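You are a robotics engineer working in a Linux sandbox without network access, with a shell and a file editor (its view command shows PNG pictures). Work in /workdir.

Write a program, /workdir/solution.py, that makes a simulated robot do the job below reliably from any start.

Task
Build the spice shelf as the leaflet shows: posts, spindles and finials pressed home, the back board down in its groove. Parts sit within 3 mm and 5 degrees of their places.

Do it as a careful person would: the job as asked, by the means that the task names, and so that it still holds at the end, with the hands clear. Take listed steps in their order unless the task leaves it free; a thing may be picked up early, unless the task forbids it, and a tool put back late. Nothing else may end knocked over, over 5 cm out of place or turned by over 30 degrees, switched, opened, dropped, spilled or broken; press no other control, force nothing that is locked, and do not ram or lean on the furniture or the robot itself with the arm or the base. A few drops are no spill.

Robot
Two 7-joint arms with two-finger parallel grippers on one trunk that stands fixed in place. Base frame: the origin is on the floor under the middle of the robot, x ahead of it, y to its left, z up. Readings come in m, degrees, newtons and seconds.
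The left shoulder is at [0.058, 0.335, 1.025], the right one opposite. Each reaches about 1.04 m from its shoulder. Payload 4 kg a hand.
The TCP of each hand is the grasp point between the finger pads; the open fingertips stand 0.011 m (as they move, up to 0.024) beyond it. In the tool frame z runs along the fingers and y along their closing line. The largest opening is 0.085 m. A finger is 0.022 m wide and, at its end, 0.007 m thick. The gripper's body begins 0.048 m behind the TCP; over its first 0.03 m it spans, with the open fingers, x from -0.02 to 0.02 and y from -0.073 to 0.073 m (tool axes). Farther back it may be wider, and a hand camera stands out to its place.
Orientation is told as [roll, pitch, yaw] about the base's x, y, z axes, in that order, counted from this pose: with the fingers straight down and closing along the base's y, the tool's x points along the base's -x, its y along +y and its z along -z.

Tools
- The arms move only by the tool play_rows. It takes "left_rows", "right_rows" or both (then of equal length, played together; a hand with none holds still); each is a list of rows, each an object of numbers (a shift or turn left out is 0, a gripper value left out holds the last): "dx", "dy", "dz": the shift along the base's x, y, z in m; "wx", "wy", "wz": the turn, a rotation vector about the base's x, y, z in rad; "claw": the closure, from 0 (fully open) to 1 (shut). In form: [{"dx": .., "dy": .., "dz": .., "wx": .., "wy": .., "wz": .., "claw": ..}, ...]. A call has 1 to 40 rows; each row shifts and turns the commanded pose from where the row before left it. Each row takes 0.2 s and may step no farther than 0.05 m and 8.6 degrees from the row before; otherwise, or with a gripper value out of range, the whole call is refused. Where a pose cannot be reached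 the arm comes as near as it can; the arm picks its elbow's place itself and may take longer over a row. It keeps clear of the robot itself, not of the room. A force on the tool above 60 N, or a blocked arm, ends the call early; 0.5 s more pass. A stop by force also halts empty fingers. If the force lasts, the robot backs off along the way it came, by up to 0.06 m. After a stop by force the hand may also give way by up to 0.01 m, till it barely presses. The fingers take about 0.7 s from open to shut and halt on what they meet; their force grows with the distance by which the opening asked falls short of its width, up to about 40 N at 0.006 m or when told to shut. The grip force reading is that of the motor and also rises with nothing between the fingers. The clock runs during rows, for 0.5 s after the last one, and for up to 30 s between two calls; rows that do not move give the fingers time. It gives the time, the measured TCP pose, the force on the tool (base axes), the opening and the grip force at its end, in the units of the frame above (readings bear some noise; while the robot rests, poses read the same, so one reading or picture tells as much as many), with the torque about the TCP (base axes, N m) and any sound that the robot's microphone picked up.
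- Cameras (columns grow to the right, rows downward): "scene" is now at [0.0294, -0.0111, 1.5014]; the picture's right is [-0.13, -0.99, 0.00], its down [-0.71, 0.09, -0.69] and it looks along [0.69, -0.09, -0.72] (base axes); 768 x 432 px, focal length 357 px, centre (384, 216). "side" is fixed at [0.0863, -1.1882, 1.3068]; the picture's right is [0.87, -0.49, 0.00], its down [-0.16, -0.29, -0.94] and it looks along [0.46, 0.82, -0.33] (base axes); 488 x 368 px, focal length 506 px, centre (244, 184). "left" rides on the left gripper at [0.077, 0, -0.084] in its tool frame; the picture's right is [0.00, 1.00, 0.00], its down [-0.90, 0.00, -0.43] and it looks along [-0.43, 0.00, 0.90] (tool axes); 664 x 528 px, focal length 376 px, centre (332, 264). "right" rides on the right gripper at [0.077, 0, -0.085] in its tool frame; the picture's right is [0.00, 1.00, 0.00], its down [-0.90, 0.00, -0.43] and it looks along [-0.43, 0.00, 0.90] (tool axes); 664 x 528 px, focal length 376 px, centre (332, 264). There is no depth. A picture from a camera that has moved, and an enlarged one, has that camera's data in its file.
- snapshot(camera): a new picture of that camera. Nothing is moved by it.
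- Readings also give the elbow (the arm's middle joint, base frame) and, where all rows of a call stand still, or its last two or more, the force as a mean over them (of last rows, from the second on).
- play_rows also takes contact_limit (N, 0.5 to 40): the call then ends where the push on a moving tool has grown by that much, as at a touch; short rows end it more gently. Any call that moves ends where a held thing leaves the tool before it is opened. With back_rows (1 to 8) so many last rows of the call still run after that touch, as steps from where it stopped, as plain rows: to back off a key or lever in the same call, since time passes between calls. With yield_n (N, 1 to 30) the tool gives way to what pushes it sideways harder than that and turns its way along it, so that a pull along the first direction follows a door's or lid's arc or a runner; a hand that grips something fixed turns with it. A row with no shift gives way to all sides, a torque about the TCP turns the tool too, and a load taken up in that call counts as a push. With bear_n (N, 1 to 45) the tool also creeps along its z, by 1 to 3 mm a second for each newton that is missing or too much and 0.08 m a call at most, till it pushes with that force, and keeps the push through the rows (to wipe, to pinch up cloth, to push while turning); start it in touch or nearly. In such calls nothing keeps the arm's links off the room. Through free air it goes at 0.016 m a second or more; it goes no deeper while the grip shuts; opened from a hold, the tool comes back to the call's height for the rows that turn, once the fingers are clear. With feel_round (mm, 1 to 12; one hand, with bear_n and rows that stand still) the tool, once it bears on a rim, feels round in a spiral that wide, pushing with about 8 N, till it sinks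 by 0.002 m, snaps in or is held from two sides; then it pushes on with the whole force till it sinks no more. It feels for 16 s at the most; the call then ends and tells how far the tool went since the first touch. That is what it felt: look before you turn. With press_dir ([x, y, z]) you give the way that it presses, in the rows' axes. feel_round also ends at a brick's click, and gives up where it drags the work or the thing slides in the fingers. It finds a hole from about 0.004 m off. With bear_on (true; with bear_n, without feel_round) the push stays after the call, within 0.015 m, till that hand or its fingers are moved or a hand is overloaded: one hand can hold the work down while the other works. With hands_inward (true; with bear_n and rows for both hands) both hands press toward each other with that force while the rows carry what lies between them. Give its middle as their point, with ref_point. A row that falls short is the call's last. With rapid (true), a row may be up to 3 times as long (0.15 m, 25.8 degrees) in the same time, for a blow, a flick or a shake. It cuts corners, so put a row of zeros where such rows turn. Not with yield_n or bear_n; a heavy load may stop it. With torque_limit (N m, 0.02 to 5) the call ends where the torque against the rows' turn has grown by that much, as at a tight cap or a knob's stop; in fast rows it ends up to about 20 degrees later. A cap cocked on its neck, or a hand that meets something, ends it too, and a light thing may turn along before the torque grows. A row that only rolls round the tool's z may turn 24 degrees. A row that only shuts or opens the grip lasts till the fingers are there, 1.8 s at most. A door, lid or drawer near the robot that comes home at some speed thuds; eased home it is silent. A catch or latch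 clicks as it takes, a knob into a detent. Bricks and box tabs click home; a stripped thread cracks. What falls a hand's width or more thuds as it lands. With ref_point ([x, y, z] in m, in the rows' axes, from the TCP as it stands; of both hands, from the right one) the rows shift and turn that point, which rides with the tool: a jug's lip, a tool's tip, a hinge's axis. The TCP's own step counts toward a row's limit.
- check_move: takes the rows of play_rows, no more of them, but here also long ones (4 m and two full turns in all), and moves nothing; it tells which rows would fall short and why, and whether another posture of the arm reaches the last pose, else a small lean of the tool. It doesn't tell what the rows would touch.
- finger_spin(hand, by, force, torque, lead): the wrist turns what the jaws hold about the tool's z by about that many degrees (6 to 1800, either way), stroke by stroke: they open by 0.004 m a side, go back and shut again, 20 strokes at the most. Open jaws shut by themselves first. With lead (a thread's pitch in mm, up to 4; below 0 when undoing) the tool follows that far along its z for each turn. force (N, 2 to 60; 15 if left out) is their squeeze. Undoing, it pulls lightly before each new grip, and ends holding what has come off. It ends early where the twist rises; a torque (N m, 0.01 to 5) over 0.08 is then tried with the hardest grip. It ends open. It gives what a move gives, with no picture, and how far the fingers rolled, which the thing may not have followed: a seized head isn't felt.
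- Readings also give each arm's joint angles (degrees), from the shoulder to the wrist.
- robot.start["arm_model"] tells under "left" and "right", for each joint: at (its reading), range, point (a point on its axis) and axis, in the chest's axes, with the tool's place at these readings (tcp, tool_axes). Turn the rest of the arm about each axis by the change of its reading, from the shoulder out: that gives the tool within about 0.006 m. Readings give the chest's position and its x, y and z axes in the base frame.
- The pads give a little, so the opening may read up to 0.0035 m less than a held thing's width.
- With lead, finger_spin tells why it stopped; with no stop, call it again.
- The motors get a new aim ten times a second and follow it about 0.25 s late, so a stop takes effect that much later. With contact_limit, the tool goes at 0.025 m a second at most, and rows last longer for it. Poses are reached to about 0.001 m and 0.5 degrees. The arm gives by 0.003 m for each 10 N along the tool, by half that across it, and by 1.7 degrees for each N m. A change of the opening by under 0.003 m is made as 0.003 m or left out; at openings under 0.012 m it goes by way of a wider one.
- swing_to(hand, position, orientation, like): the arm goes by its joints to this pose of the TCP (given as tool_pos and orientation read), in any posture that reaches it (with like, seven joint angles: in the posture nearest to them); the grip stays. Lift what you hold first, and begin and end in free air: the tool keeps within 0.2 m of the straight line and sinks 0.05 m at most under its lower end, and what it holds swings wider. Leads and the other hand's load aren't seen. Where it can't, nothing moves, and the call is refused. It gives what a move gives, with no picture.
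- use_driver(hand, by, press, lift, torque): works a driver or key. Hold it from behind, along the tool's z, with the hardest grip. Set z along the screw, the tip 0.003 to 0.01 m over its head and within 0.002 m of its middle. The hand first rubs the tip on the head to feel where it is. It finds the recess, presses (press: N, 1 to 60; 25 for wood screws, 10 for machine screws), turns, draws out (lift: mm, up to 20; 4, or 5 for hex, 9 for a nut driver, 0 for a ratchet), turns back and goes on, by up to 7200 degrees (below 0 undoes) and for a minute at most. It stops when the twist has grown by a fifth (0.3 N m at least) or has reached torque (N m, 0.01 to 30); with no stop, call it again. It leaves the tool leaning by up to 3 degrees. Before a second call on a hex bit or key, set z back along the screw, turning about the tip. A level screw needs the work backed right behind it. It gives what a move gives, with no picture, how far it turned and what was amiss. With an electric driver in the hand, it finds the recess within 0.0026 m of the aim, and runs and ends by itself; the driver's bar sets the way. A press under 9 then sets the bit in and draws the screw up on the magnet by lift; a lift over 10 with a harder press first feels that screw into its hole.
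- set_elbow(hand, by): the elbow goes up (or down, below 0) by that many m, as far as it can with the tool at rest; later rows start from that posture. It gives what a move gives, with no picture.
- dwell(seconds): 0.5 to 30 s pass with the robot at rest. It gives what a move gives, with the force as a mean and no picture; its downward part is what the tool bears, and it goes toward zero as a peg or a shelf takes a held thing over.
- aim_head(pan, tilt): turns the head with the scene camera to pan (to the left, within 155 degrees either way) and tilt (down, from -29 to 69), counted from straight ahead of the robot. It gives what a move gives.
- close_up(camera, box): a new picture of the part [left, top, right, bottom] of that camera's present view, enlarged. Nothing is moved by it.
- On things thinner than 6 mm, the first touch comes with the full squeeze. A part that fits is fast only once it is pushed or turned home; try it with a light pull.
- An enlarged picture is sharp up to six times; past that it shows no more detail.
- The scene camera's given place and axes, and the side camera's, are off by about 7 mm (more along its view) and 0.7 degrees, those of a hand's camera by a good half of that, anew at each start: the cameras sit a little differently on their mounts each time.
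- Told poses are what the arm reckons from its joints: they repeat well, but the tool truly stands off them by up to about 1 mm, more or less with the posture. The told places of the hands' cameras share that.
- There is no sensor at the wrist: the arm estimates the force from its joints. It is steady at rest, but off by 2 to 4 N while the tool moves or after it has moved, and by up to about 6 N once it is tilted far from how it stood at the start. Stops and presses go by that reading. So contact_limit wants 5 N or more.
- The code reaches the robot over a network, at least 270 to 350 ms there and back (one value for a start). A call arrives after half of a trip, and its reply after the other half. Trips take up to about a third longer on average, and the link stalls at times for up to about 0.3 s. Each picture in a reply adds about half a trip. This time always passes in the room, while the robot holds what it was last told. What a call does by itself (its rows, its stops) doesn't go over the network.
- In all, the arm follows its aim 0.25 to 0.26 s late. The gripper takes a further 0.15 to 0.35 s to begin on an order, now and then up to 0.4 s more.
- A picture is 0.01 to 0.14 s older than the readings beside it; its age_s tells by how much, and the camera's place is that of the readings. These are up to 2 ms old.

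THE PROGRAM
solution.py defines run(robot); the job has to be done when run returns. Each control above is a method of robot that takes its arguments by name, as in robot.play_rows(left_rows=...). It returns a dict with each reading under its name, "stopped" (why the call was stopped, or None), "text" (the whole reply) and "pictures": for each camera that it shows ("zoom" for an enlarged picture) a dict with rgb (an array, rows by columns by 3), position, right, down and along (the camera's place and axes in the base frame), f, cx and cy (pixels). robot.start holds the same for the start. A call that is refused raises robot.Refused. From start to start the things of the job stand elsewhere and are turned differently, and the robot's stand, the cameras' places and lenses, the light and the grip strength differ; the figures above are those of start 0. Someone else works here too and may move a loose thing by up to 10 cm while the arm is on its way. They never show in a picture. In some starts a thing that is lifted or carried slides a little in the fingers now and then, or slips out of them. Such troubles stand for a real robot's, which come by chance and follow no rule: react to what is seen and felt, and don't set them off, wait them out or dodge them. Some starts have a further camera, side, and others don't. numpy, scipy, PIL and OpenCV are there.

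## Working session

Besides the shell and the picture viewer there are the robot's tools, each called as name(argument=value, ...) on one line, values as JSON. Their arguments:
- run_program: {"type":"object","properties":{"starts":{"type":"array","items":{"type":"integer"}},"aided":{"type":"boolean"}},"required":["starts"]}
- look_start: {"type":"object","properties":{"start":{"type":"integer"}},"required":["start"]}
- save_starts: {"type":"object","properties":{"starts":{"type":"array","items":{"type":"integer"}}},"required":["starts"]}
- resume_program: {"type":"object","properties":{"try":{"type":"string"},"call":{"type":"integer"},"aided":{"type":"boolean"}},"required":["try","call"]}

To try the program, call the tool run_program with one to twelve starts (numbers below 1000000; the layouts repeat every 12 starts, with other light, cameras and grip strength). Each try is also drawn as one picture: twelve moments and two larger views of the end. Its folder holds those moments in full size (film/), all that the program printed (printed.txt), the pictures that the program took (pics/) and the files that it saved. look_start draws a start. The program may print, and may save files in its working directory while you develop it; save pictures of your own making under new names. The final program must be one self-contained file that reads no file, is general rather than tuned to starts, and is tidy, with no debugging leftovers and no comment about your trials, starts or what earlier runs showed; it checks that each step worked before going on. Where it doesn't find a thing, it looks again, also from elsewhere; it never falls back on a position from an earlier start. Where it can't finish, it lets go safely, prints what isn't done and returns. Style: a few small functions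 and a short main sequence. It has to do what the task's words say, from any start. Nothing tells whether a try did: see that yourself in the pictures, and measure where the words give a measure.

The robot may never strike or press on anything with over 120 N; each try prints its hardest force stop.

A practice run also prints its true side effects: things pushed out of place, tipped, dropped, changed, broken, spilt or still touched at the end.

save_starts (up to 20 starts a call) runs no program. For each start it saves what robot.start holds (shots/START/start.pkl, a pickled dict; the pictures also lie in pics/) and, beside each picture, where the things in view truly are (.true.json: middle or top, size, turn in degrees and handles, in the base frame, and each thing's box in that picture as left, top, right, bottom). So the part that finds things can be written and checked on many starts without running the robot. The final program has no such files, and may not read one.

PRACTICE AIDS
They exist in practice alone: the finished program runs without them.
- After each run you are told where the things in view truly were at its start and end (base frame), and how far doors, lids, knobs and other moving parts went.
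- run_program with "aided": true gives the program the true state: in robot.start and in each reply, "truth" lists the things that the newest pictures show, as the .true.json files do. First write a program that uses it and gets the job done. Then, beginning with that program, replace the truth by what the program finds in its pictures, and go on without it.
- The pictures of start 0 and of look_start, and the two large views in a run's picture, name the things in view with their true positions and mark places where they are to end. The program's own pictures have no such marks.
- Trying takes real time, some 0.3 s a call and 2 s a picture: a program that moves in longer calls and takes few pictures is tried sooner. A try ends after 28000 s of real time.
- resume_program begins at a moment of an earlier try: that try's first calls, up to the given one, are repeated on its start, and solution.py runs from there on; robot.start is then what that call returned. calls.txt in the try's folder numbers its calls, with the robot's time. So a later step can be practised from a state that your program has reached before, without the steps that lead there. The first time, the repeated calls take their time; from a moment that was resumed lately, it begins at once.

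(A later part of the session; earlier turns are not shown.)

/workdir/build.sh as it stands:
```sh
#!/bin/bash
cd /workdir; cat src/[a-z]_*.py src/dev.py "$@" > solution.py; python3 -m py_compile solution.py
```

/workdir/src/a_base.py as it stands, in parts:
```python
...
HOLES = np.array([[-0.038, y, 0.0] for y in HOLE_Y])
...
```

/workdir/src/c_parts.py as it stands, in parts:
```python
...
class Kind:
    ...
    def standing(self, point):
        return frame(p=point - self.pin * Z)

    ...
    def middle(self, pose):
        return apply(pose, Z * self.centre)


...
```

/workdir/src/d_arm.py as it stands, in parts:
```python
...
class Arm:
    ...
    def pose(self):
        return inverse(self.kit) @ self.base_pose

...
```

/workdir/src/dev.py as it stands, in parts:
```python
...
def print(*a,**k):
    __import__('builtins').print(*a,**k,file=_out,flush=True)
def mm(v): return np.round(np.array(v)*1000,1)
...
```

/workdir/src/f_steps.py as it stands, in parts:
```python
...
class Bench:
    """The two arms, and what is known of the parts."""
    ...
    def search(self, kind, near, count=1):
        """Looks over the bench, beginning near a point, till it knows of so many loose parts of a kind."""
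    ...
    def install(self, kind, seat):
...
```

```bash
cd /workdir && cat src/e_plan.py src/f_steps.py src/dev.py tl.py tplan.py
```

```text
# ---------------------------------------------------------------- room, holds and ways

class Part:
    """Something on the bench: a turned part of some kind, the rail or the back board."""

    def __init__(self, pose, boxes, kind=None):
        self.pose, self.boxes, self.kind, self.built = pose, np.array(boxes), kind, False

    def balls(self):
        """Balls along the part's lower edges, in its own frame."""
        edges = [np.linspace(*np.reshape(box, (3, 2)).T, 12) for box in self.boxes]
        points = np.concatenate([np.stack(np.meshgrid(e[::11, 0], e[:, 1] if self.kind is None else e[::11, 1],
                                                      e[:1, 2] if self.kind is None else e[::2, 2]), -1).reshape(-1, 3)
                                 for e in edges])
        return np.c_[points, np.zeros(len(points))]


GROUND = Part(np.eye(4), np.insert(FIXTURES, 4, -0.3, axis=1))


def room(poses, balls, parts):
    """For each pose, how near the balls that it carries come to the parts and the fixtures."""
    points = (balls[:, :3] @ poses[:, :3, :3].transpose(0, 2, 1) + poses[:, None, :3, 3]).astype(np.float32)
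    least = np.full(len(poses), 0.05)
    for part in [GROUND] + parts:
        local = np.moveaxis(apply(inverse(part.pose).astype(np.float32), points), -1, 0)
        for box in part.boxes.astype(np.float32).reshape(-1, 3, 2):
            out = [np.maximum(low - axis, axis - high) for axis, (low, high) in zip(local, box)]
            distance = np.sqrt(sum(np.maximum(o, 0) ** 2 for o in out)) + np.minimum(np.max(out, 0), 0)
            least = np.minimum(least, (distance - balls[:, 3]).min(1))
    return least


class Holds:
    """Ways to hold a part: the tool's poses in the part's frame with a cost for each, the width
    of the grip and the opening before it. spins are the turns that leave the part as it was."""

    def __init__(self, rated, width, opening, spins=(0,)):
        self.poses, self.costs = np.array([pose for pose, _ in rated]), np.array([cost for _, cost in rated])
        self.width, self.opening = width, opening
        self.spins = np.array([frame(turn(spin * Z)) for spin in np.radians(spins)])


def pinch(point, along, closing, width, aside, inset):
    """The tool's pose that has a point on its pads, aside of their middle and inset from their tips."""
    R = np.stack([np.cross(closing, along), closing, along], 1)
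    return frame(R, point - R @ (aside, 0, fingertip(width) - inset))


PAD_SPOTS = [(0, 0.012), (0, 0.008), (0, 0.005), (0.003, 0.008), (-0.003, 0.008),
             (0.005, 0.0055), (-0.005, 0.0055), (0.007, 0.0035), (-0.007, 0.0035)]


def side_holds(kind):
    width, rated = 2 * kind.radius, []
    for angle, flip, (rank, grip), (aside, inset) in itertools.product(
            np.radians(np.arange(0, 151, 10)), (1, -1), enumerate(kind.grips), PAD_SPOTS):
        along = -np.sin(angle) * X - np.cos(angle) * Z
        rated.append((pinch(grip * Z, along, flip * Y, width, aside, inset), 0.3 * rank + (0.006 / inset) ** 2))
    return Holds(rated, width, width + 0.011, range(0, 360, 10))


def end_holds(kind):
    rated = [(pinch(kind.length / 2 * Z, X, flip * Z, kind.length, aside, inset), 1.5 + (0.006 / inset) ** 2)
             for flip in (1, -1) for aside, inset in PAD_SPOTS]
    return Holds(rated, kind.length, min(kind.length + 0.012, OPEN), range(0, 360, 10))


def best_spins(arm, pose, holds, parts, wanted=True):
    """For each hold on a part at a pose, the cost of the easiest pose of the tool, and that pose."""
    tools = pose @ holds.spins[None] @ holds.poses[:, None]
    down, slant = -tools[..., 2, 2], abs(tools[..., 2, 1])
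    costs = np.full(down.shape, np.inf)
    open_to = (down > 0.45) & (slant < 0.27) & np.reshape(wanted, (-1, 1))
    raised = tools[open_to] + np.pad(0.05 * Z[:, None], ((0, 1), (3, 0)))
    costs[open_to] = np.maximum(arm.strain(tools[open_to]), arm.strain(raised))
    costs += 1.5 * (1 - down) + (slant / 0.2) ** 2
    open_to = np.isfinite(costs)
    if open_to.any():
        closed = hand_balls(holds.width)
        gap = room(tools[open_to], np.r_[hand_balls(holds.opening), closed[closed[:, 3] == 0]], parts)
        costs[open_to] += np.where(gap > 0.001, 0.0015 / np.maximum(gap, 0.001), np.inf)
    return costs.min(1), tools[np.arange(len(tools)), costs.argmin(1)]


class Plan:
    """The cheapest way for an arm to take a part to one of some goals; each goal has a cost of its own."""

    def __init__(self, arm, part, holds, goals, others):
        self.arm, self.part, self.holds, self.cost = arm, part, holds, np.inf
        picking, picks = best_spins(arm, part.pose, holds, others)
        for goal, extra in goals if np.isfinite(picking).any() else []:
            placing, places = best_spins(arm, goal, holds, others, np.isfinite(picking))
            costs = holds.costs + picking + placing + extra
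            if costs.min() < self.cost:
                self.cost, self.goal = costs.min(), goal
                self.pick, self.place = picks[costs.argmin()], places[costs.argmin()]


def cheapest(plans):
    plan = min(plans, key=lambda plan: plan.cost, default=None)
    return plan if plan and np.isfinite(plan.cost) else None


def way(arm, target, balls, parts):
    """The lowest way to a target that keeps clear of things: straight up, across, straight down."""
    start = arm.pose
    for height in np.arange(min(start[2, 3], target[2, 3]), 0.35, 0.01):
        up, over = (shifted(T, Z * max(height - T[2, 3], 0)) for T in (start, target))
        if room(np.array([arm.within_reach(T) for T in [up] + arm.line(up, over, 0.05)]), balls, parts).min() > 0.012:
            break
    return [arm.within_reach(T) for T in arm.line(start, up, 0.1) + arm.line(up, over, 0.18) + arm.line(over, target, 0.1)]

# ---------------------------------------------------------------- the job

class Unfinished(Exception):
    """A step could not be done."""


LOOKOUTS = [np.array([x, y, TRAY]) for x, y in ((-0.01, -0.3), (-0.19, -0.2), (-0.19, 0.1), (-0.01, 0), (-0.01, 0.3),
                                                  (-0.19, 0.38), (-0.12, -0.48), (0.1, -0.2), (0.1, 0.2))]


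class Bench:
    """The two arms, and what is known of the parts."""

    def __init__(self, robot):
        _, kit = match_kit(View(robot.start["pictures"]["scene"]), 0.77)
        self.arms, self.busy = [Arm(robot, side, kit) for side in ("left", "right")], None
        self.rail = Part(frame(p=RAIL_REST), [(-0.01, 0.01, -0.176, 0.176, 0, RAIL_THICKNESS)])
        self.board = Part(frame(p=BOARD_REST), [(-0.004, 0.004, -y, y, 0, top)
                                                for y, top in ((0.165, 0.072), (0.125, 0.083), (0.07, 0.088))])
        self.parts = [self.rail, self.board] + [Part(SPINDLE.standing(p), SPINDLE.boxes(), SPINDLE) for p in SPINDLE_RESTS]
        for arm in self.arms:
            arm.swing(arm.rest)

    def others(self, part):
        return [other for other in self.parts if other is not part]

    def loose(self, kind):
        return [part for part in self.parts if part.kind is kind and not part.built]

    def use(self, arm):
        """Sends the other arm aside, and gauges this one's camera at its first use."""
        if self.busy not in (None, arm):
            self.travel(self.busy, self.busy.rest)
        self.busy = arm
        if arm and arm.tray_tint is None:
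            self.calibrate(arm)

    def travel(self, arm, target, load=None, hold=None):
        balls = hand_balls(arm.width)
        if load:
            balls = np.r_[balls, np.c_[apply(hold, load.balls()[:, :3]), load.balls()[:, 3]]]
        poses = way(arm, target, balls, self.others(load))
        return arm.play(poses + poses[-1:] * 2)

    def viewpoint(self, arm, point, distance):
        """The cost and the pose of the best look straight down on a point."""
        poses = np.array([sighting(point, leaning(arm.bearing(point) + swing, tilt), distance)
                          for tilt in (25, 32, 40, 48) for swing in (0, -30, 30, -60, 60)])
        costs = arm.strain(poses) + 0.1 * np.arange(len(poses))
        costs[room(poses, hand_balls(OPEN), self.parts) < 0.012] = np.inf
        return costs.min(), poses[costs.argmin()]

    def look_down(self, point, distance):
        """Brings a hand's camera over a point; the arm, or None if neither gets there."""
        costs = [self.viewpoint(arm, point, distance)[0] + 1.5 * (arm is not self.busy)
                 + 3 * np.linalg.norm(point - arm.shoulder) for arm in self.arms]
        if not np.isfinite(min(costs)):
            return None
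        arm = self.arms[int(np.argmin(costs))]
        self.use(arm)
        self.travel(arm, self.viewpoint(arm, point, distance)[1])
        return arm

    def calibrate(self, arm):
        """Finds the kit and the camera's mount exactly, from the shelf's holes seen from three sides."""
        point, sightings = np.array([-0.045, 0.03 * arm.sign, 0]), []
        for swing, tilt, distance in ((0, 22, 0.27), (75, 25, 0.21), (-75, 25, 0.21)):
            self.travel(arm, sighting(point, leaning(arm.bearing(point) + swing, tilt), distance))
            view = arm.look()
            if not sightings:
                arm.kit = arm.kit @ match_holes(view)
                view.pose = inverse(arm.kit) @ view.told
                tray = grid((-0.095, -0.15), (-0.07, 0.15), TRAY, 0.003)
                arm.tray_tint = np.median(view.sample(view.project(tray), tints(view.rgb))[view.shows(tray)], 0)[1:]
            holes, seen = np.array(find_holes(view, search=0.014)).transpose(1, 0, 2)
            sightings.append((view, holes, view.project(seen)))
            arm.adjust(sightings)
        for other in self.arms:
            if other.tray_tint is None:
                other.kit = arm.kit

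    def evidence(self, view, kind, sought=None):
        evidence = Evidence(view, kind)
        for part in self.others(sought):
            if part.kind is kind:
                evidence.blank(part.pose)
        return evidence

    def search(self, kind, near, count=1):
        """Looks over the bench, beginning near a point, till it knows of so many loose parts of a kind."""
        for point in [near] + sorted(LOOKOUTS, key=lambda point: np.linalg.norm(point - near)):
            if len(self.loose(kind)) >= count:
                return
            arm = self.look_down(point, 0.3)
            if arm:
                arm.grip(OPEN) if arm.width < 0.07 else None
                view = arm.look()
                for each in {kind, FINIAL, POST}:
                    found = [Part(pose, each.boxes(), each) for pose in detect(self.evidence(view, each))]
                    self.parts += found
        if len(self.loose(kind)) < count:
            raise Unfinished(f"a {kind.name} can't be found")

    def locate(self, part, view, guess):
        """Updates a part's pose from a picture, or forgets a part that isn't there."""
        evidence = self.evidence(view, part.kind, part)
        if guess and evidence.accepts(pose := evidence.refine(part.pose)):
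            part.pose = pose
        elif poses := detect(evidence):
            part.pose = min(poses, key=lambda T: np.linalg.norm(T[:3, 3] - part.pose[:3, 3]))
        else:
            self.parts.remove(part)
        return part in self.parts

    def inspect(self, part):
        """A close look from straight above; False if the part isn't there."""
        middle = part.kind.middle(part.pose)
        arm = self.look_down(middle, 0.19) or self.look_down(middle, 0.26)
        return self.locate(part, arm.look(middle), guess=False) if arm else True

    def staging(self, part, seat):
        """Free places on the tray where a part can be laid, each with the cost of building it in from there."""
        kind, others = part.kind, self.others(part)
        spots = np.array([frame(p=p) for p in grid((-0.1, -0.37), (0.11, 0.38), TRAY + 0.045, 0.01).reshape(-1, 3)])
        ring = np.array([np.r_[r * heading(a) - 0.039 * Z, 0] for a in range(0, 360, 15) for r in (0.01, 0.02, 0.03, 0.04)])
        free = spots[room(spots, ring, others) > 0.0055][:, :3, 3] - 0.045 * Z
        goals = []
        for arm in self.arms:
            spot = min(free, key=lambda p: abs(np.linalg.norm(p - arm.shoulder) - 0.65) + 0.3 * abs(p[1] - part.pose[1, 3]))
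            for swing in range(-90, 91, 30):
                pose = kind.lying(spot, arm.bearing(spot) + 180 + swing)
                goals.append((pose, Plan(arm, Part(pose, part.boxes, kind), side_holds(kind), [(seat, 0)], others).cost))
        return [goal for goal in goals if np.isfinite(goal[1])]

    def plan(self, kind, seat):
        """How to build in one of the loose parts, or else how to lay one so that this can be done."""
        pairs = list(itertools.product(self.arms, sorted(self.loose(kind), key=lambda part: abs(part.pose[1, 3] - seat[1, 3]))[:2]))
        plan = cheapest(Plan(arm, part, side_holds(kind), [(seat, 0.5 * (arm is not self.busy))], self.others(part))
                        for arm, part in pairs)
        if plan is None or plan.cost > 8:
            plans = [plan] if plan else []
            for part in {part for _, part in pairs}:
                goals = [(pose, cost + 1) for pose, cost in self.staging(part, seat)]
                plans += [Plan(arm, part, holds, goals, self.others(part))
                          for arm in self.arms for holds in (side_holds(kind), end_holds(kind))]
            plan = cheapest(plans)
        return plan

    def take(self, plan):
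        """Grips a part where the camera shows it to be. Gives its pose in the tool's frame, or None."""
        arm, part, planned = plan.arm, plan.part, plan.part.pose
        self.use(arm)
        arm.grip(plan.holds.opening)
        self.travel(arm, shifted(plan.pick, 0.05 * Z))
        if not self.locate(part, arm.look(), guess=True):
            return None
        change = part.pose @ inverse(planned)
        shift = part.kind.middle(part.pose) - part.kind.middle(planned)
        print('  shift', mm(shift), np.degrees(rotvec(change[:3, :3])).round(1)) #dev
        if np.linalg.norm(shift) > 0.005 or part.pose[:3, 2] @ planned[:3, 2] < 0.98:
            return None
        tool = change @ plan.pick if part.pose[2, 2] < 0.5 else shifted(plan.pick, shift)
        arm.move(shifted(tool, 0.03 * Z), speed=0.1)
        arm.move(tool, contact_limit=10)
        arm.grip(0)
        if abs(arm.width - plan.holds.width) < 0.003:
            return centred(inverse(arm.pose) @ part.pose, inverse(plan.pick) @ planned)
        arm.grip(plan.holds.opening)
        return None

    def lay(self, plan, hold):
        arm, part = plan.arm, plan.part
        tool = placed(plan, hold)
        self.travel(arm, shifted(tool, 0.015 * Z), part, hold)
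        arm.move(tool, contact_limit=6)
        arm.grip(plan.holds.opening)
        part.pose = arm.pose @ hold
        part.pose = part.kind.lying(part.kind.middle(plan.goal) - part.kind.radius * Z, np.degrees(np.arctan2(*plan.goal[1::-1, 2])))

    def press(self, plan, hold):
        """Sets a held part over its hole and presses it till it snaps home."""
        arm, part = plan.arm, plan.part
        tool = placed(plan, hold)
        self.travel(arm, shifted(tool, 0.025 * Z - 0.018 * unit(tool[:3, 0] * (1, 1, 0))), part, hold)
        view = arm.look()
        arm.look(apply(arm.pose @ hold, part.kind.centre * Z), 2.5) #dev
        errors = [seen - hole for hole, seen in find_holes(view) if np.linalg.norm(hole - tool[:3, 3]) < 0.14]
        print('  holes', mm(errors).tolist()) #dev
        if errors:
            tool = shifted(tool, np.median(errors, 0))
        arm.move(shifted(tool, 0.016 * Z), speed=0.05)
        arm.heard = ""
        arm.move(shifted(tool, -0.006 * Z), contact_limit=7)
        print('  touch', mm(arm.pose[:3, 3] - tool[:3, 3])) #dev
        if "snap" not in arm.heard:
            arm.call([{}] * 10, bear_n=28, feel_round=3, press_dir=[0, 0, -1])
            arm.base_aim = arm.base_pose
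            show(arm, '    feel') #dev
        print('  pressed', mm(arm.pose[:3, 3] - tool[:3, 3]), 'snap' in arm.heard) #dev
        arm.look(apply(arm.pose @ hold, part.kind.centre * Z), 2.5) #dev
        part.built, part.pose = True, plan.goal
        arm.grip(plan.holds.opening)

    def install(self, kind, seat):
        near = LOOKOUTS[0]
        for _ in range(8):
            self.search(kind, near)
            plan = self.plan(kind, seat)
            if plan is None:
                raise Unfinished(f"no {kind.name} can be gripped")
            showplan(plan, seat) #dev
            near = kind.middle(plan.part.pose)
            hold = self.take(plan)
            if hold is None:
                continue
            if plan.goal is seat:
                self.press(plan, hold)
                return
            self.lay(plan, hold)
        raise Unfinished(f"a {kind.name} won't go in")


def centred(seen, planned):
    """A part's pose in the tool's frame once the pads have lined it up between them."""
    return frame(planned[:3, :3], seen[:3, 3] * (1, 0, 1) + planned[:3, 3] * Y)


def placed(plan, hold):
    """The tool's pose that has the held part at its goal."""
    return plan.place @ inverse(plan.pick) @ plan.pick @ frame() if False else frame(
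        plan.place[:3, :3], plan.goal[:3, 3] - plan.place[:3, :3] @ hold[:3, 3])


import sys, os, pickle, time
np.set_printoptions(precision=4,suppress=True,linewidth=170)
_run='runs' in os.getcwd()
_out=open('log.txt','w') if _run else sys.stdout
def print(*a,**k):
    __import__('builtins').print(*a,**k,file=_out,flush=True)
def mm(v): return np.round(np.array(v)*1000,1)
def show(a,tag=''):
    r=a.reading
    extra=[l for l in r['text'].split('\n') if not l.startswith(('left_','right_','chest','head','clock','left joints','right joints'))]
    print(tag,a.side[0],'t',r['clock'],'p',mm(a.pose[:3,3]),'off',mm(a.pose[:3,3]-a.aim[:3,3]),np.degrees(rotvec(a.pose[:3,:3]@a.aim[:3,:3].T)).round(1),'F',a.force.round(1),'w',round(a.width*1000,1),'q',a.read('joint angles').round().astype(int),*extra)
_n=[0]
def record(a,v,reply):
    _n[0]+=1
    d=dict(v.__dict__);d['rgb']=d['rgb'].astype(np.uint8)
    T=reply.get('truth') or []
    os.makedirs('v',exist_ok=True);pickle.dump((d,a.side,a.kit,a.mount,a.pose,a.width,T),open('v/%03d.pkl'%_n[0],'wb'))
    near=[t for t in T if any(k in t['name'] for k in('post','finial','spindle','rail','back')) and np.linalg.norm(np.array(t['centre'])-a.base_pose[:3,3])<.06]
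    print('    view',_n[0],*['| %s %s tilt %s'%(t['name'].split()[-1],mm(apply(inverse(a.kit),t['centre'])).round().astype(int),t['tilt']) for t in near])
def desc(T):
    z=T[:3,2];x=T[:3,0];return 'p%s tilt %.0f az %.0f cam az %.0f z %.1f'%(mm(T[:3,3]).round().astype(int),np.degrees(np.arccos(np.clip(-z[2],-1,1))),np.degrees(np.arctan2(z[1],z[0])),np.degrees(np.arctan2(x[1],x[0])),x[2])
def showplan(p,seat):
    k=p.part.kind
    print('PLAN',k.name if k else 'flat',p.arm.side,'direct' if p.goal is seat else 'relay','w%.0f'%(p.holds.width*1e3),'cost %.1f'%p.cost,'part',mm(p.part.pose[:3,3]).round(),p.part.pose[:3,2].round(2),'\n   pick',desc(p.pick),'| place',desc(p.place),'| hold',mm((inverse(p.pick)@p.part.pose)[:3,3]))
import pickle,glob,sys
src=''.join(open(f).read() for f in sorted(glob.glob('/workdir/src/[a-z]_*.py')))+open('/workdir/src/dev.py').read()
exec(src)
from PIL import Image
def mkview(d):
    v=View.__new__(View);v.__dict__.update(d);v.rgb=v.rgb.astype(np.float32);return v
def load9(i):
    side,kit,mount,views,T=pickle.load(open(f'/workdir/runs/009_start{i}/views.pkl','rb'))
    out=[]
    for tag,d in views:
        v=mkview(d);v.pose=inverse(kit)@v.told@(np.eye(4) if tag=='scene' else mount);out.append(v)
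    return side,kit,mount,out,T
def tile(ims,cols,fn):
    h=max(i.shape[0] for i in ims);w=max(i.shape[1] for i in ims);rows=-(-len(ims)//cols)
    W=np.zeros((h*rows,w*cols,3),np.uint8)
    for k,i in enumerate(ims):
        i=np.clip(i,0,255).astype(np.uint8)
        if i.ndim==2:i=np.dstack([i]*3)
        W[k//cols*h:k//cols*h+i.shape[0],k%cols*w:k%cols*w+i.shape[1]]=i
    Image.fromarray(W).save(fn)
def prep(v,mount,w=.085,tint=None):
    v.hidden=hand_mask(v,v.pose@inverse(CAMERA@mount),w);v.tray_tint=tint;v.scores=[]
def traytint(v):
    P=np.concatenate([grid((-.095,-.15),(-.07,.15),TRAY,.003),grid((-.143,-.15),(-.128,.15),TRAY,.003)])
    return np.median(v.sample(v.project(P),tints(v.rgb))[v.shows(P)],0)[1:]
def draw(v,kind,T,im,col):
    r=apply(T,kind.rings);w,m=covered(v,np.concatenate([r[:-1],r[1:]],1));m=(m>.5).astype(np.uint8);e=(cv2.dilate(m,np.ones((3,3),np.uint8))>m);im[w][e]=col
KINDS={'post':POST,'finial':FINIAL,'spindle':SPINDLE}
class Fake:
    def __init__(s,i): s.start=pickle.load(open(f'/workdir/shots/{i}/start.pkl','rb'))
def fakebench(i):
    side,kit,mount,views,T=pickle.load(open(f'/workdir/runs/009_start{i}/views.pkl','rb'))
    b=Bench.__new__(Bench);rb=Fake(i);b.arms=[Arm(rb,s,kit) for s in('left','right')];b.busy=b.arms[side=='right']
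    b.rail = Part(frame(p=RAIL_REST), [(-0.01, 0.01, -0.176, 0.176, 0, RAIL_THICKNESS)])
    b.board = Part(frame(p=BOARD_REST), [(-0.004, 0.004, -y, y, 0, top) for y, top in ((0.165, 0.072), (0.125, 0.083), (0.07, 0.088))])
    b.parts=[b.rail,b.board]+[Part(SPINDLE.standing(p), SPINDLE.boxes(), SPINDLE) for p in SPINDLE_RESTS]
    b.parts+=[Part(P,KINDS[n].boxes(),KINDS[n]) for n,P in pickle.load(open(f'/workdir/lay/lay{i}.pkl','rb'))]
    return b
exec(open('/workdir/tl.py').read())
for i in map(int,sys.argv[2:]):
    b=fakebench(i);print('=====',i)
    steps=[(POST,POST.standing(HOLES[k])) for k in (8,0)]+[(SPINDLE,SPINDLE.standing(h)) for h in HOLES[1:8]]+[(None,None)]+[(FINIAL,FINIAL.standing(HOLES[k]+.057*Z)) for k in (8,0)]
    for k,seat in steps:
        if k is None: b.rail.pose=frame(p=RAIL_HOME);continue
        if k.name[0] not in sys.argv[1]:
            p=b.loose(k)[0];p.built=True;p.pose=seat;continue
        for _ in range(3):
            t0=time.time();p=b.plan(k,seat)
            if p is None: print('NO PLAN',k.name);p=b.loose(k)[0];p.built=True;p.pose=seat;break
            print('%.0fs'%(time.time()-t0),k.name[0],p.arm.side[0],'direct' if p.goal is seat else 'relay','w%.0f'%(p.holds.width*1e3),'c%.1f'%p.cost,desc(p.pick),'|',desc(p.place));p.part.pose=p.goal;b.busy=p.arm
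            if p.goal is seat: p.part.built=True;break
```

View /workdir/start0/pics/000_scene.png

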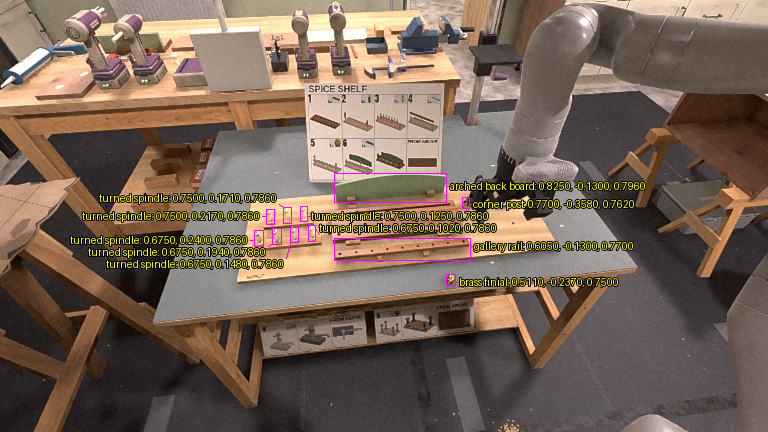

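```bash
cd /workdir && ls; ls runs; cat last.sh mont.py; nproc; ls start0/pics; cat shots/0/pics/*scene*.true.json | head -c 2500
```

```text
__pycache__
build.sh
cal1.py
cal2.py
chk.py
exp1.py
exp2.py
exp3.py
exp4.py
exp5.py
handm.py
last.sh
lay
lib0.py
meas.py
meas2.py
mont.py
pics
runs
shots
solution.py
src
start0
t_loc.py
tl.py
tplan.py
002_start0
004_start5
005_start0
006_start0
007_start0
008_start1
009_start0
009_start1
009_start10
009_start11
009_start2
009_start3
009_start4
009_start5
009_start6
009_start7
009_start8
009_start9
#!/bin/bash
ls -d /workdir/runs/* | sort -t/ -k4 -n | tail -${1:-1}
import sys
from PIL import Image, ImageDraw
def mont(files,out,cols=2,scale=1.0):
    ims=[Image.open(f).convert('RGB') for f in files]
    ims=[i.resize((int(i.width*scale),int(i.height*scale)),Image.LANCZOS) for i in ims]
    w=max(i.width for i in ims);h=max(i.height for i in ims)
    rows=(len(ims)+cols-1)//cols
    W=Image.new('RGB',(w*cols,h*rows))
    for j,i in enumerate(ims):
        ImageDraw.Draw(i).text((4,2),files[j].split('/')[-1],fill=(255,255,0))
        W.paste(i,((j%cols)*w,(j//cols)*h))
    W.save(out)
if __name__=='__main__':
    mont(sys.argv[4:],sys.argv[1],int(sys.argv[2]),float(sys.argv[3]))
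2
000_left.json
000_left.png
000_right.json
000_right.png
000_scene.json
000_scene.png
000_side.json
000_side.png
{"time_s": 0.0, "things": [{"name": "gallery rail", "centre": [0.605, -0.13, 0.77], "size": [0.352, 0.02, 0.012], "yaw": -90.0, "tilt": 0, "foot_top_z": [0.764, 0.776], "box": [334, 238, 470, 260]}, {"name": "arched back board", "centre": [0.825, -0.13, 0.796], "size": [0.33, 0.008, 0.088], "yaw": -90.0, "tilt": 0, "foot_top_z": [0.752, 0.84], "box": [334, 173, 446, 202]}, {"name": "turned spindle", "centre": [0.675, 0.24, 0.786], "size": [0.013, 0.013, 0.063], "yaw": -90.0, "tilt": 0, "foot_top_z": [0.755, 0.818], "box": [254, 230, 263, 246]}, {"name": "turned spindle", "centre": [0.675, 0.194, 0.786], "size": [0.013, 0.013, 0.063], "yaw": -90.0, "tilt": 0, "foot_top_z": [0.755, 0.818], "box": [272, 228, 281, 244]}, {"name": "turned spindle", "centre": [0.675, 0.148, 0.786], "size": [0.013, 0.013, 0.063], "yaw": -90.0, "tilt": 0, "foot_top_z": [0.755, 0.818], "box": [290, 227, 298, 242]}, {"name": "turned spindle", "centre": [0.675, 0.102, 0.786], "size": [0.013, 0.013, 0.063], "yaw": -90.0, "tilt": 0, "foot_top_z": [0.755, 0.818], "box": [308, 225, 315, 241]}, {"name": "turned spindle", "centre": [0.75, 0.217, 0.786], "size": [0.013, 0.013, 0.063], "yaw": -90.0, "tilt": 0, "foot_top_z": [0.755, 0.818], "box": [266, 209, 274, 224]}, {"name": "turned spindle", "centre": [0.75, 0.171, 0.786], "size": [0.013, 0.013, 0.063], "yaw": -90.0, "tilt": 0, "foot_top_z": [0.755, 0.818], "box": [283, 207, 291, 223]}, {"name": "turned spindle", "centre": [0.75, 0.125, 0.786], "size": [0.013, 0.013, 0.063], "yaw": -90.0, "tilt": 0, "foot_top_z": [0.755, 0.818], "box": [300, 206, 307, 221]}, {"name": "corner post", "centre": [0.77, -0.358, 0.762], "size": [0.02, 0.02, 0.076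], "yaw": 177.0, "tilt": 90, "foot_top_z": [0.752, 0.772], "box": [462, 197, 469, 208]}, {"name": "brass finial", "centre": [0.685, -0.37, 0.763], "size": [0.02, 0.02, 0.022], "yaw": -143.0, "tilt": 0, "foot_top_z": [0.752, 0.774]}, {"name": "corner post", "centre": [0.825, -0.482, 0.762], "size": [0.02, 0.02, 0.076], "yaw": -111.0, "tilt": 90, "foot_top_z": [0.752, 0.772]}, {"name": "brass finial", "centre": [0.511, -0.237, 0.75], "size": [0.02, 0.02, 0.022], "yaw": 35.0, "tilt": 94, "foot_top_z": [0.736, 0.763], "box": [446, 274, 455, 285]}, {"name": "lettered mug", "centre": [0.44, 0.895, 0.978], "size": [0.115, 0.08, 0.097], "yaw": -38.0, "tilt": 0, "foot_top_z": [0.929, 1.026]}, {"name": "water bottle", "centre": [0.581, 0.914, 1.046], "size": [0.073, 0.073, 0.233], "yaw": 20.0, "tilt": 0, "foot_t
```

```bash
cd /workdir && cat > exp6.py <<'EOF'

def run(robot):
    import traceback
    try:
        b = Bench(robot)
        b.search(POST, LOOKOUTS[0], 2)
        b.search(FINIAL, LOOKOUTS[0], 2)
        for p in b.parts[9:]: print('FOUND', p.kind.name, mm(p.kind.middle(p.pose)), p.pose[:3,2].round(2))
        for k in (8, 0):
            b.install(POST, POST.standing(HOLES[k]))
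        for h in HOLES[1:4]:
            b.install(SPINDLE, SPINDLE.standing(h))
        b.use(None)
    except Exception:
        print(traceback.format_exc())
EOF
./build.sh exp6.py
```

```text
(no output)
```

run_program(starts=[0,1,3,5], aided=true)

```text
start 0: the program ran to its end; ended at 263 s after 107 calls; force stops 0; side effects: none; picture: runs/010_start0/film.png
truly, at the start (base frame, m): gallery rail middle [0.605, -0.13, 0.77], turned -90.0 degrees; arched back board middle [0.825, -0.13, 0.796], turned -90.0 degrees; turned spindle middle [0.675, 0.24, 0.786], turned -90.0 degrees; turned spindle middle [0.675, 0.194, 0.786], turned -90.0 degrees; turned spindle middle [0.675, 0.148, 0.786], turned -90.0 degrees; turned spindle middle [0.675, 0.102, 0.786], turned -90.0 degrees; turned spindle middle [0.75, 0.217, 0.786], turned -90.0 degrees; turned spindle middle [0.75, 0.171, 0.786], turned -90.0 degrees; turned spindle middle [0.75, 0.125, 0.786], turned -90.0 degrees; corner post middle [0.77, -0.358, 0.762], turned 177.0 degrees; brass finial middle [0.685, -0.37, 0.763], turned -143.0 degrees; corner post middle [0.825, -0.482, 0.762], turned -111.0 degrees; brass finial middle [0.511, -0.237, 0.75], turned 35.0 degrees; lettered mug middle [0.44, 0.895, 0.978], turned -38.0 degrees; water bottle middle [0.581, 0.914, 1.046], turned 20.0 degrees; water bottle cap middle [0.581, 0.914, 1.168], turned 20.0 degrees
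truly, at the end (base frame, m): gallery rail middle [0.605, -0.13, 0.77], turned -90.0 degrees; arched back board middle [0.825, -0.13, 0.796], turned -90.0 degrees; turned spindle middle [0.675, 0.24, 0.786], turned -90.0 degrees; turned spindle middle [0.678, -0.17, 0.793], turned -151.0 degrees; turned spindle middle [0.678, -0.25, 0.793], turned -163.0 degrees; turned spindle middle [0.675, 0.102, 0.786], turned -90.0 degrees; turned spindle middle [0.75, 0.217, 0.786], turned -90.0 degrees; turned spindle middle [0.75, 0.171, 0.786], turned -90.0 degrees; turned spindle middle [0.678, -0.21, 0.793], turned -141.0 degrees; corner post middle [0.677, 0.032, 0.8], turned -75.0 degrees; brass finial middle [0.685, -0.37, 0.763], turned -143.0 degrees; corner post middle [0.678, -0.292, 0.799], turned 165.0 degrees; brass finial middle [0.511, -0.237, 0.75], turned 35.0 degrees
truly, parts that move: laser bracket slides from 0 (shut) to 160 (open) mm: -0 at the start, -0 to -0 on the way, -0 at the end

start 1: the program ran to its end; ended at 290 s after 101 calls; force stops 0; side effects: none; picture: runs/010_start1/film.png
truly, at the start (base frame, m): gallery rail middle [0.605, -0.03, 0.77], turned -90.0 degrees; arched back board middle [0.825, -0.03, 0.796], turned -90.0 degrees; turned spindle middle [0.675, 0.34, 0.786], turned -90.0 degrees; turned spindle middle [0.675, 0.294, 0.786], turned -90.0 degrees; turned spindle middle [0.675, 0.248, 0.786], turned -90.0 degrees; turned spindle middle [0.675, 0.202, 0.786], turned -90.0 degrees; turned spindle middle [0.75, 0.317, 0.786], turned -90.0 degrees; turned spindle middle [0.75, 0.271, 0.786], turned -90.0 degrees; turned spindle middle [0.75, 0.225, 0.786], turned -90.0 degrees; corner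 post middle [0.788, -0.261, 0.762], turned -67.0 degrees; brass finial middle [0.58, -0.295, 0.763], turned -64.0 degrees; corner post middle [0.831, -0.405, 0.762], turned 158.0 degrees; brass finial middle [0.73, -0.253, 0.763], turned 152.0 degrees
truly, at the end (base frame, m): gallery rail middle [0.604, -0.03, 0.77], turned -90.0 degrees; arched back board middle [0.824, -0.03, 0.796], turned -90.0 degrees; turned spindle middle [0.675, 0.34, 0.786], turned -90.0 degrees; turned spindle middle [0.675, 0.294, 0.786], turned -90.0 degrees; turned spindle middle [0.676, -0.11, 0.793], turned -153.0 degrees; turned spindle middle [0.676, -0.15, 0.793], turned 178.0 degrees; turned spindle middle [0.75, 0.317, 0.786], turned -90.0 degrees; turned spindle middle [0.75, 0.271, 0.786], turned -90.0 degrees; turned spindle middle [0.676, -0.07, 0.793], turned -160.0 degrees; corner post middle [0.675, -0.192, 0.8], turned -158.0 degrees; brass finial middle [0.579, -0.295, 0.763], turned -64.0 degrees; corner post middle [0.824, -0.384, 0.762], turned -159.0 degrees; brass finial middle [0.729, -0.253, 0.763], turned 152.0 degrees

start 3: the program ran to its end; ended at 206 s after 78 calls; force stops 0; side effects: none; picture: runs/010_start3/film.png
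truly, at the start (base frame, m): gallery rail middle [0.605, -0.03, 0.77], turned -90.0 degrees; arched back board middle [0.825, -0.03, 0.796], turned -90.0 degrees; turned spindle middle [0.675, 0.34, 0.786], turned -90.0 degrees; turned spindle middle [0.675, 0.294, 0.786], turned -90.0 degrees; turned spindle middle [0.675, 0.248, 0.786], turned -90.0 degrees; turned spindle middle [0.675, 0.202, 0.786], turned -90.0 degrees; turned spindle middle [0.75, 0.317, 0.786], turned -90.0 degrees; turned spindle middle [0.75, 0.271, 0.786], turned -90.0 degrees; turned spindle middle [0.75, 0.225, 0.786], turned -90.0 degrees; corner post middle [0.773, -0.259, 0.762], turned 31.0 degrees; brass finial middle [0.592, -0.266, 0.763], turned -162.0 degrees; corner post middle [0.788, -0.389, 0.762], turned 91.0 degrees; brass finial middle [0.703, -0.298, 0.763], turned 18.0 degrees; oak shelf board middle [0.715, -0.03, 0.761], turned -90.0 degrees; shelf kit board middle [0.715, -0.03, 0.756], turned -90.0 degrees
truly, at the end (base frame, m): gallery rail middle [0.605, -0.03, 0.77], turned -90.0 degrees; arched back board middle [0.825, -0.03, 0.796], turned -90.0 degrees; turned spindle middle [0.675, 0.34, 0.786], turned -90.0 degrees; turned spindle middle [0.675, 0.294, 0.786], turned -90.0 degrees; turned spindle middle [0.675, 0.248, 0.786], turned -90.0 degrees; turned spindle middle [0.675, 0.202, 0.786], turned -90.0 degrees; turned spindle middle [0.75, 0.317, 0.786], turned -90.0 degrees; turned spindle middle [0.75, 0.271, 0.786], turned -90.0 degrees; turned spindle middle [0.75, 0.225, 0.786], turned -90.0 degrees; corner post middle [0.639, -0.324, 0.762], turned -180.0 degrees; brass finial middle [0.592, -0.266, 0.763], turned -162.0 degrees; corner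 post middle [0.678, 0.132, 0.799], turned -124.0 degrees; brass finial middle [0.703, -0.298, 0.763], turned 18.0 degrees; oak shelf board middle [0.715, -0.031, 0.761], turned -90.0 degrees; shelf kit board middle [0.715, -0.03, 0.756], turned -90.0 degrees; spice shelf leaflet middle [0.99, -0.028, 0.873], turned -93.0 degrees

start 5: the program ran to its end; ended at 167 s after 59 calls; force stops 0; side effects: spice post0 is still touched; picture: runs/010_start5/film.png
truly, at the start (base frame, m): gallery rail middle [0.52, 0.406, 0.77], turned -45.0 degrees; arched back board middle [0.675, 0.562, 0.796], turned -45.0 degrees; turned spindle middle [0.308, 0.718, 0.786], turned -45.0 degrees; turned spindle middle [0.34, 0.685, 0.786], turned -45.0 degrees; turned spindle middle [0.373, 0.653, 0.786], turned -45.0 degrees; turned spindle middle [0.405, 0.62, 0.786], turned -45.0 degrees; turned spindle middle [0.377, 0.754, 0.786], turned -45.0 degrees; turned spindle middle [0.41, 0.722, 0.786], turned -45.0 degrees; turned spindle middle [0.442, 0.689, 0.786], turned -45.0 degrees; corner post middle [0.856, 0.369, 0.762], turned 122.0 degrees; brass finial middle [0.692, 0.235, 0.763], turned 135.0 degrees; corner post middle [0.905, 0.345, 0.762], turned -154.0 degrees; brass finial middle [0.718, 0.315, 0.763], turned 54.0 degrees; oak shelf board middle [0.598, 0.484, 0.761], turned -45.0 degrees; shelf kit board middle [0.598, 0.484, 0.756], turned -45.0 degrees
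truly, at the end (base frame, m): gallery rail middle [0.52, 0.407, 0.77], turned -45.0 degrees; arched back board middle [0.675, 0.562, 0.796], turned -45.0 degrees; turned spindle middle [0.308, 0.718, 0.786], turned -45.0 degrees; turned spindle middle [0.34, 0.685, 0.786], turned -45.0 degrees; turned spindle middle [0.373, 0.653, 0.786], turned -45.0 degrees; turned spindle middle [0.405, 0.62, 0.786], turned -45.0 degrees; turned spindle middle [0.377, 0.754, 0.786], turned -45.0 degrees; turned spindle middle [0.41, 0.722, 0.786], turned -45.0 degrees; turned spindle middle [0.442, 0.689, 0.786], turned -45.0 degrees; corner post middle [0.162, 0.618, 0.929], turned -176.0 degrees; brass finial middle [0.692, 0.235, 0.763], turned 135.0 degrees; corner post middle [0.457, 0.572, 0.8], turned 9.0 degrees; brass finial middle [0.719, 0.315, 0.763], turned 54.0 degrees
```

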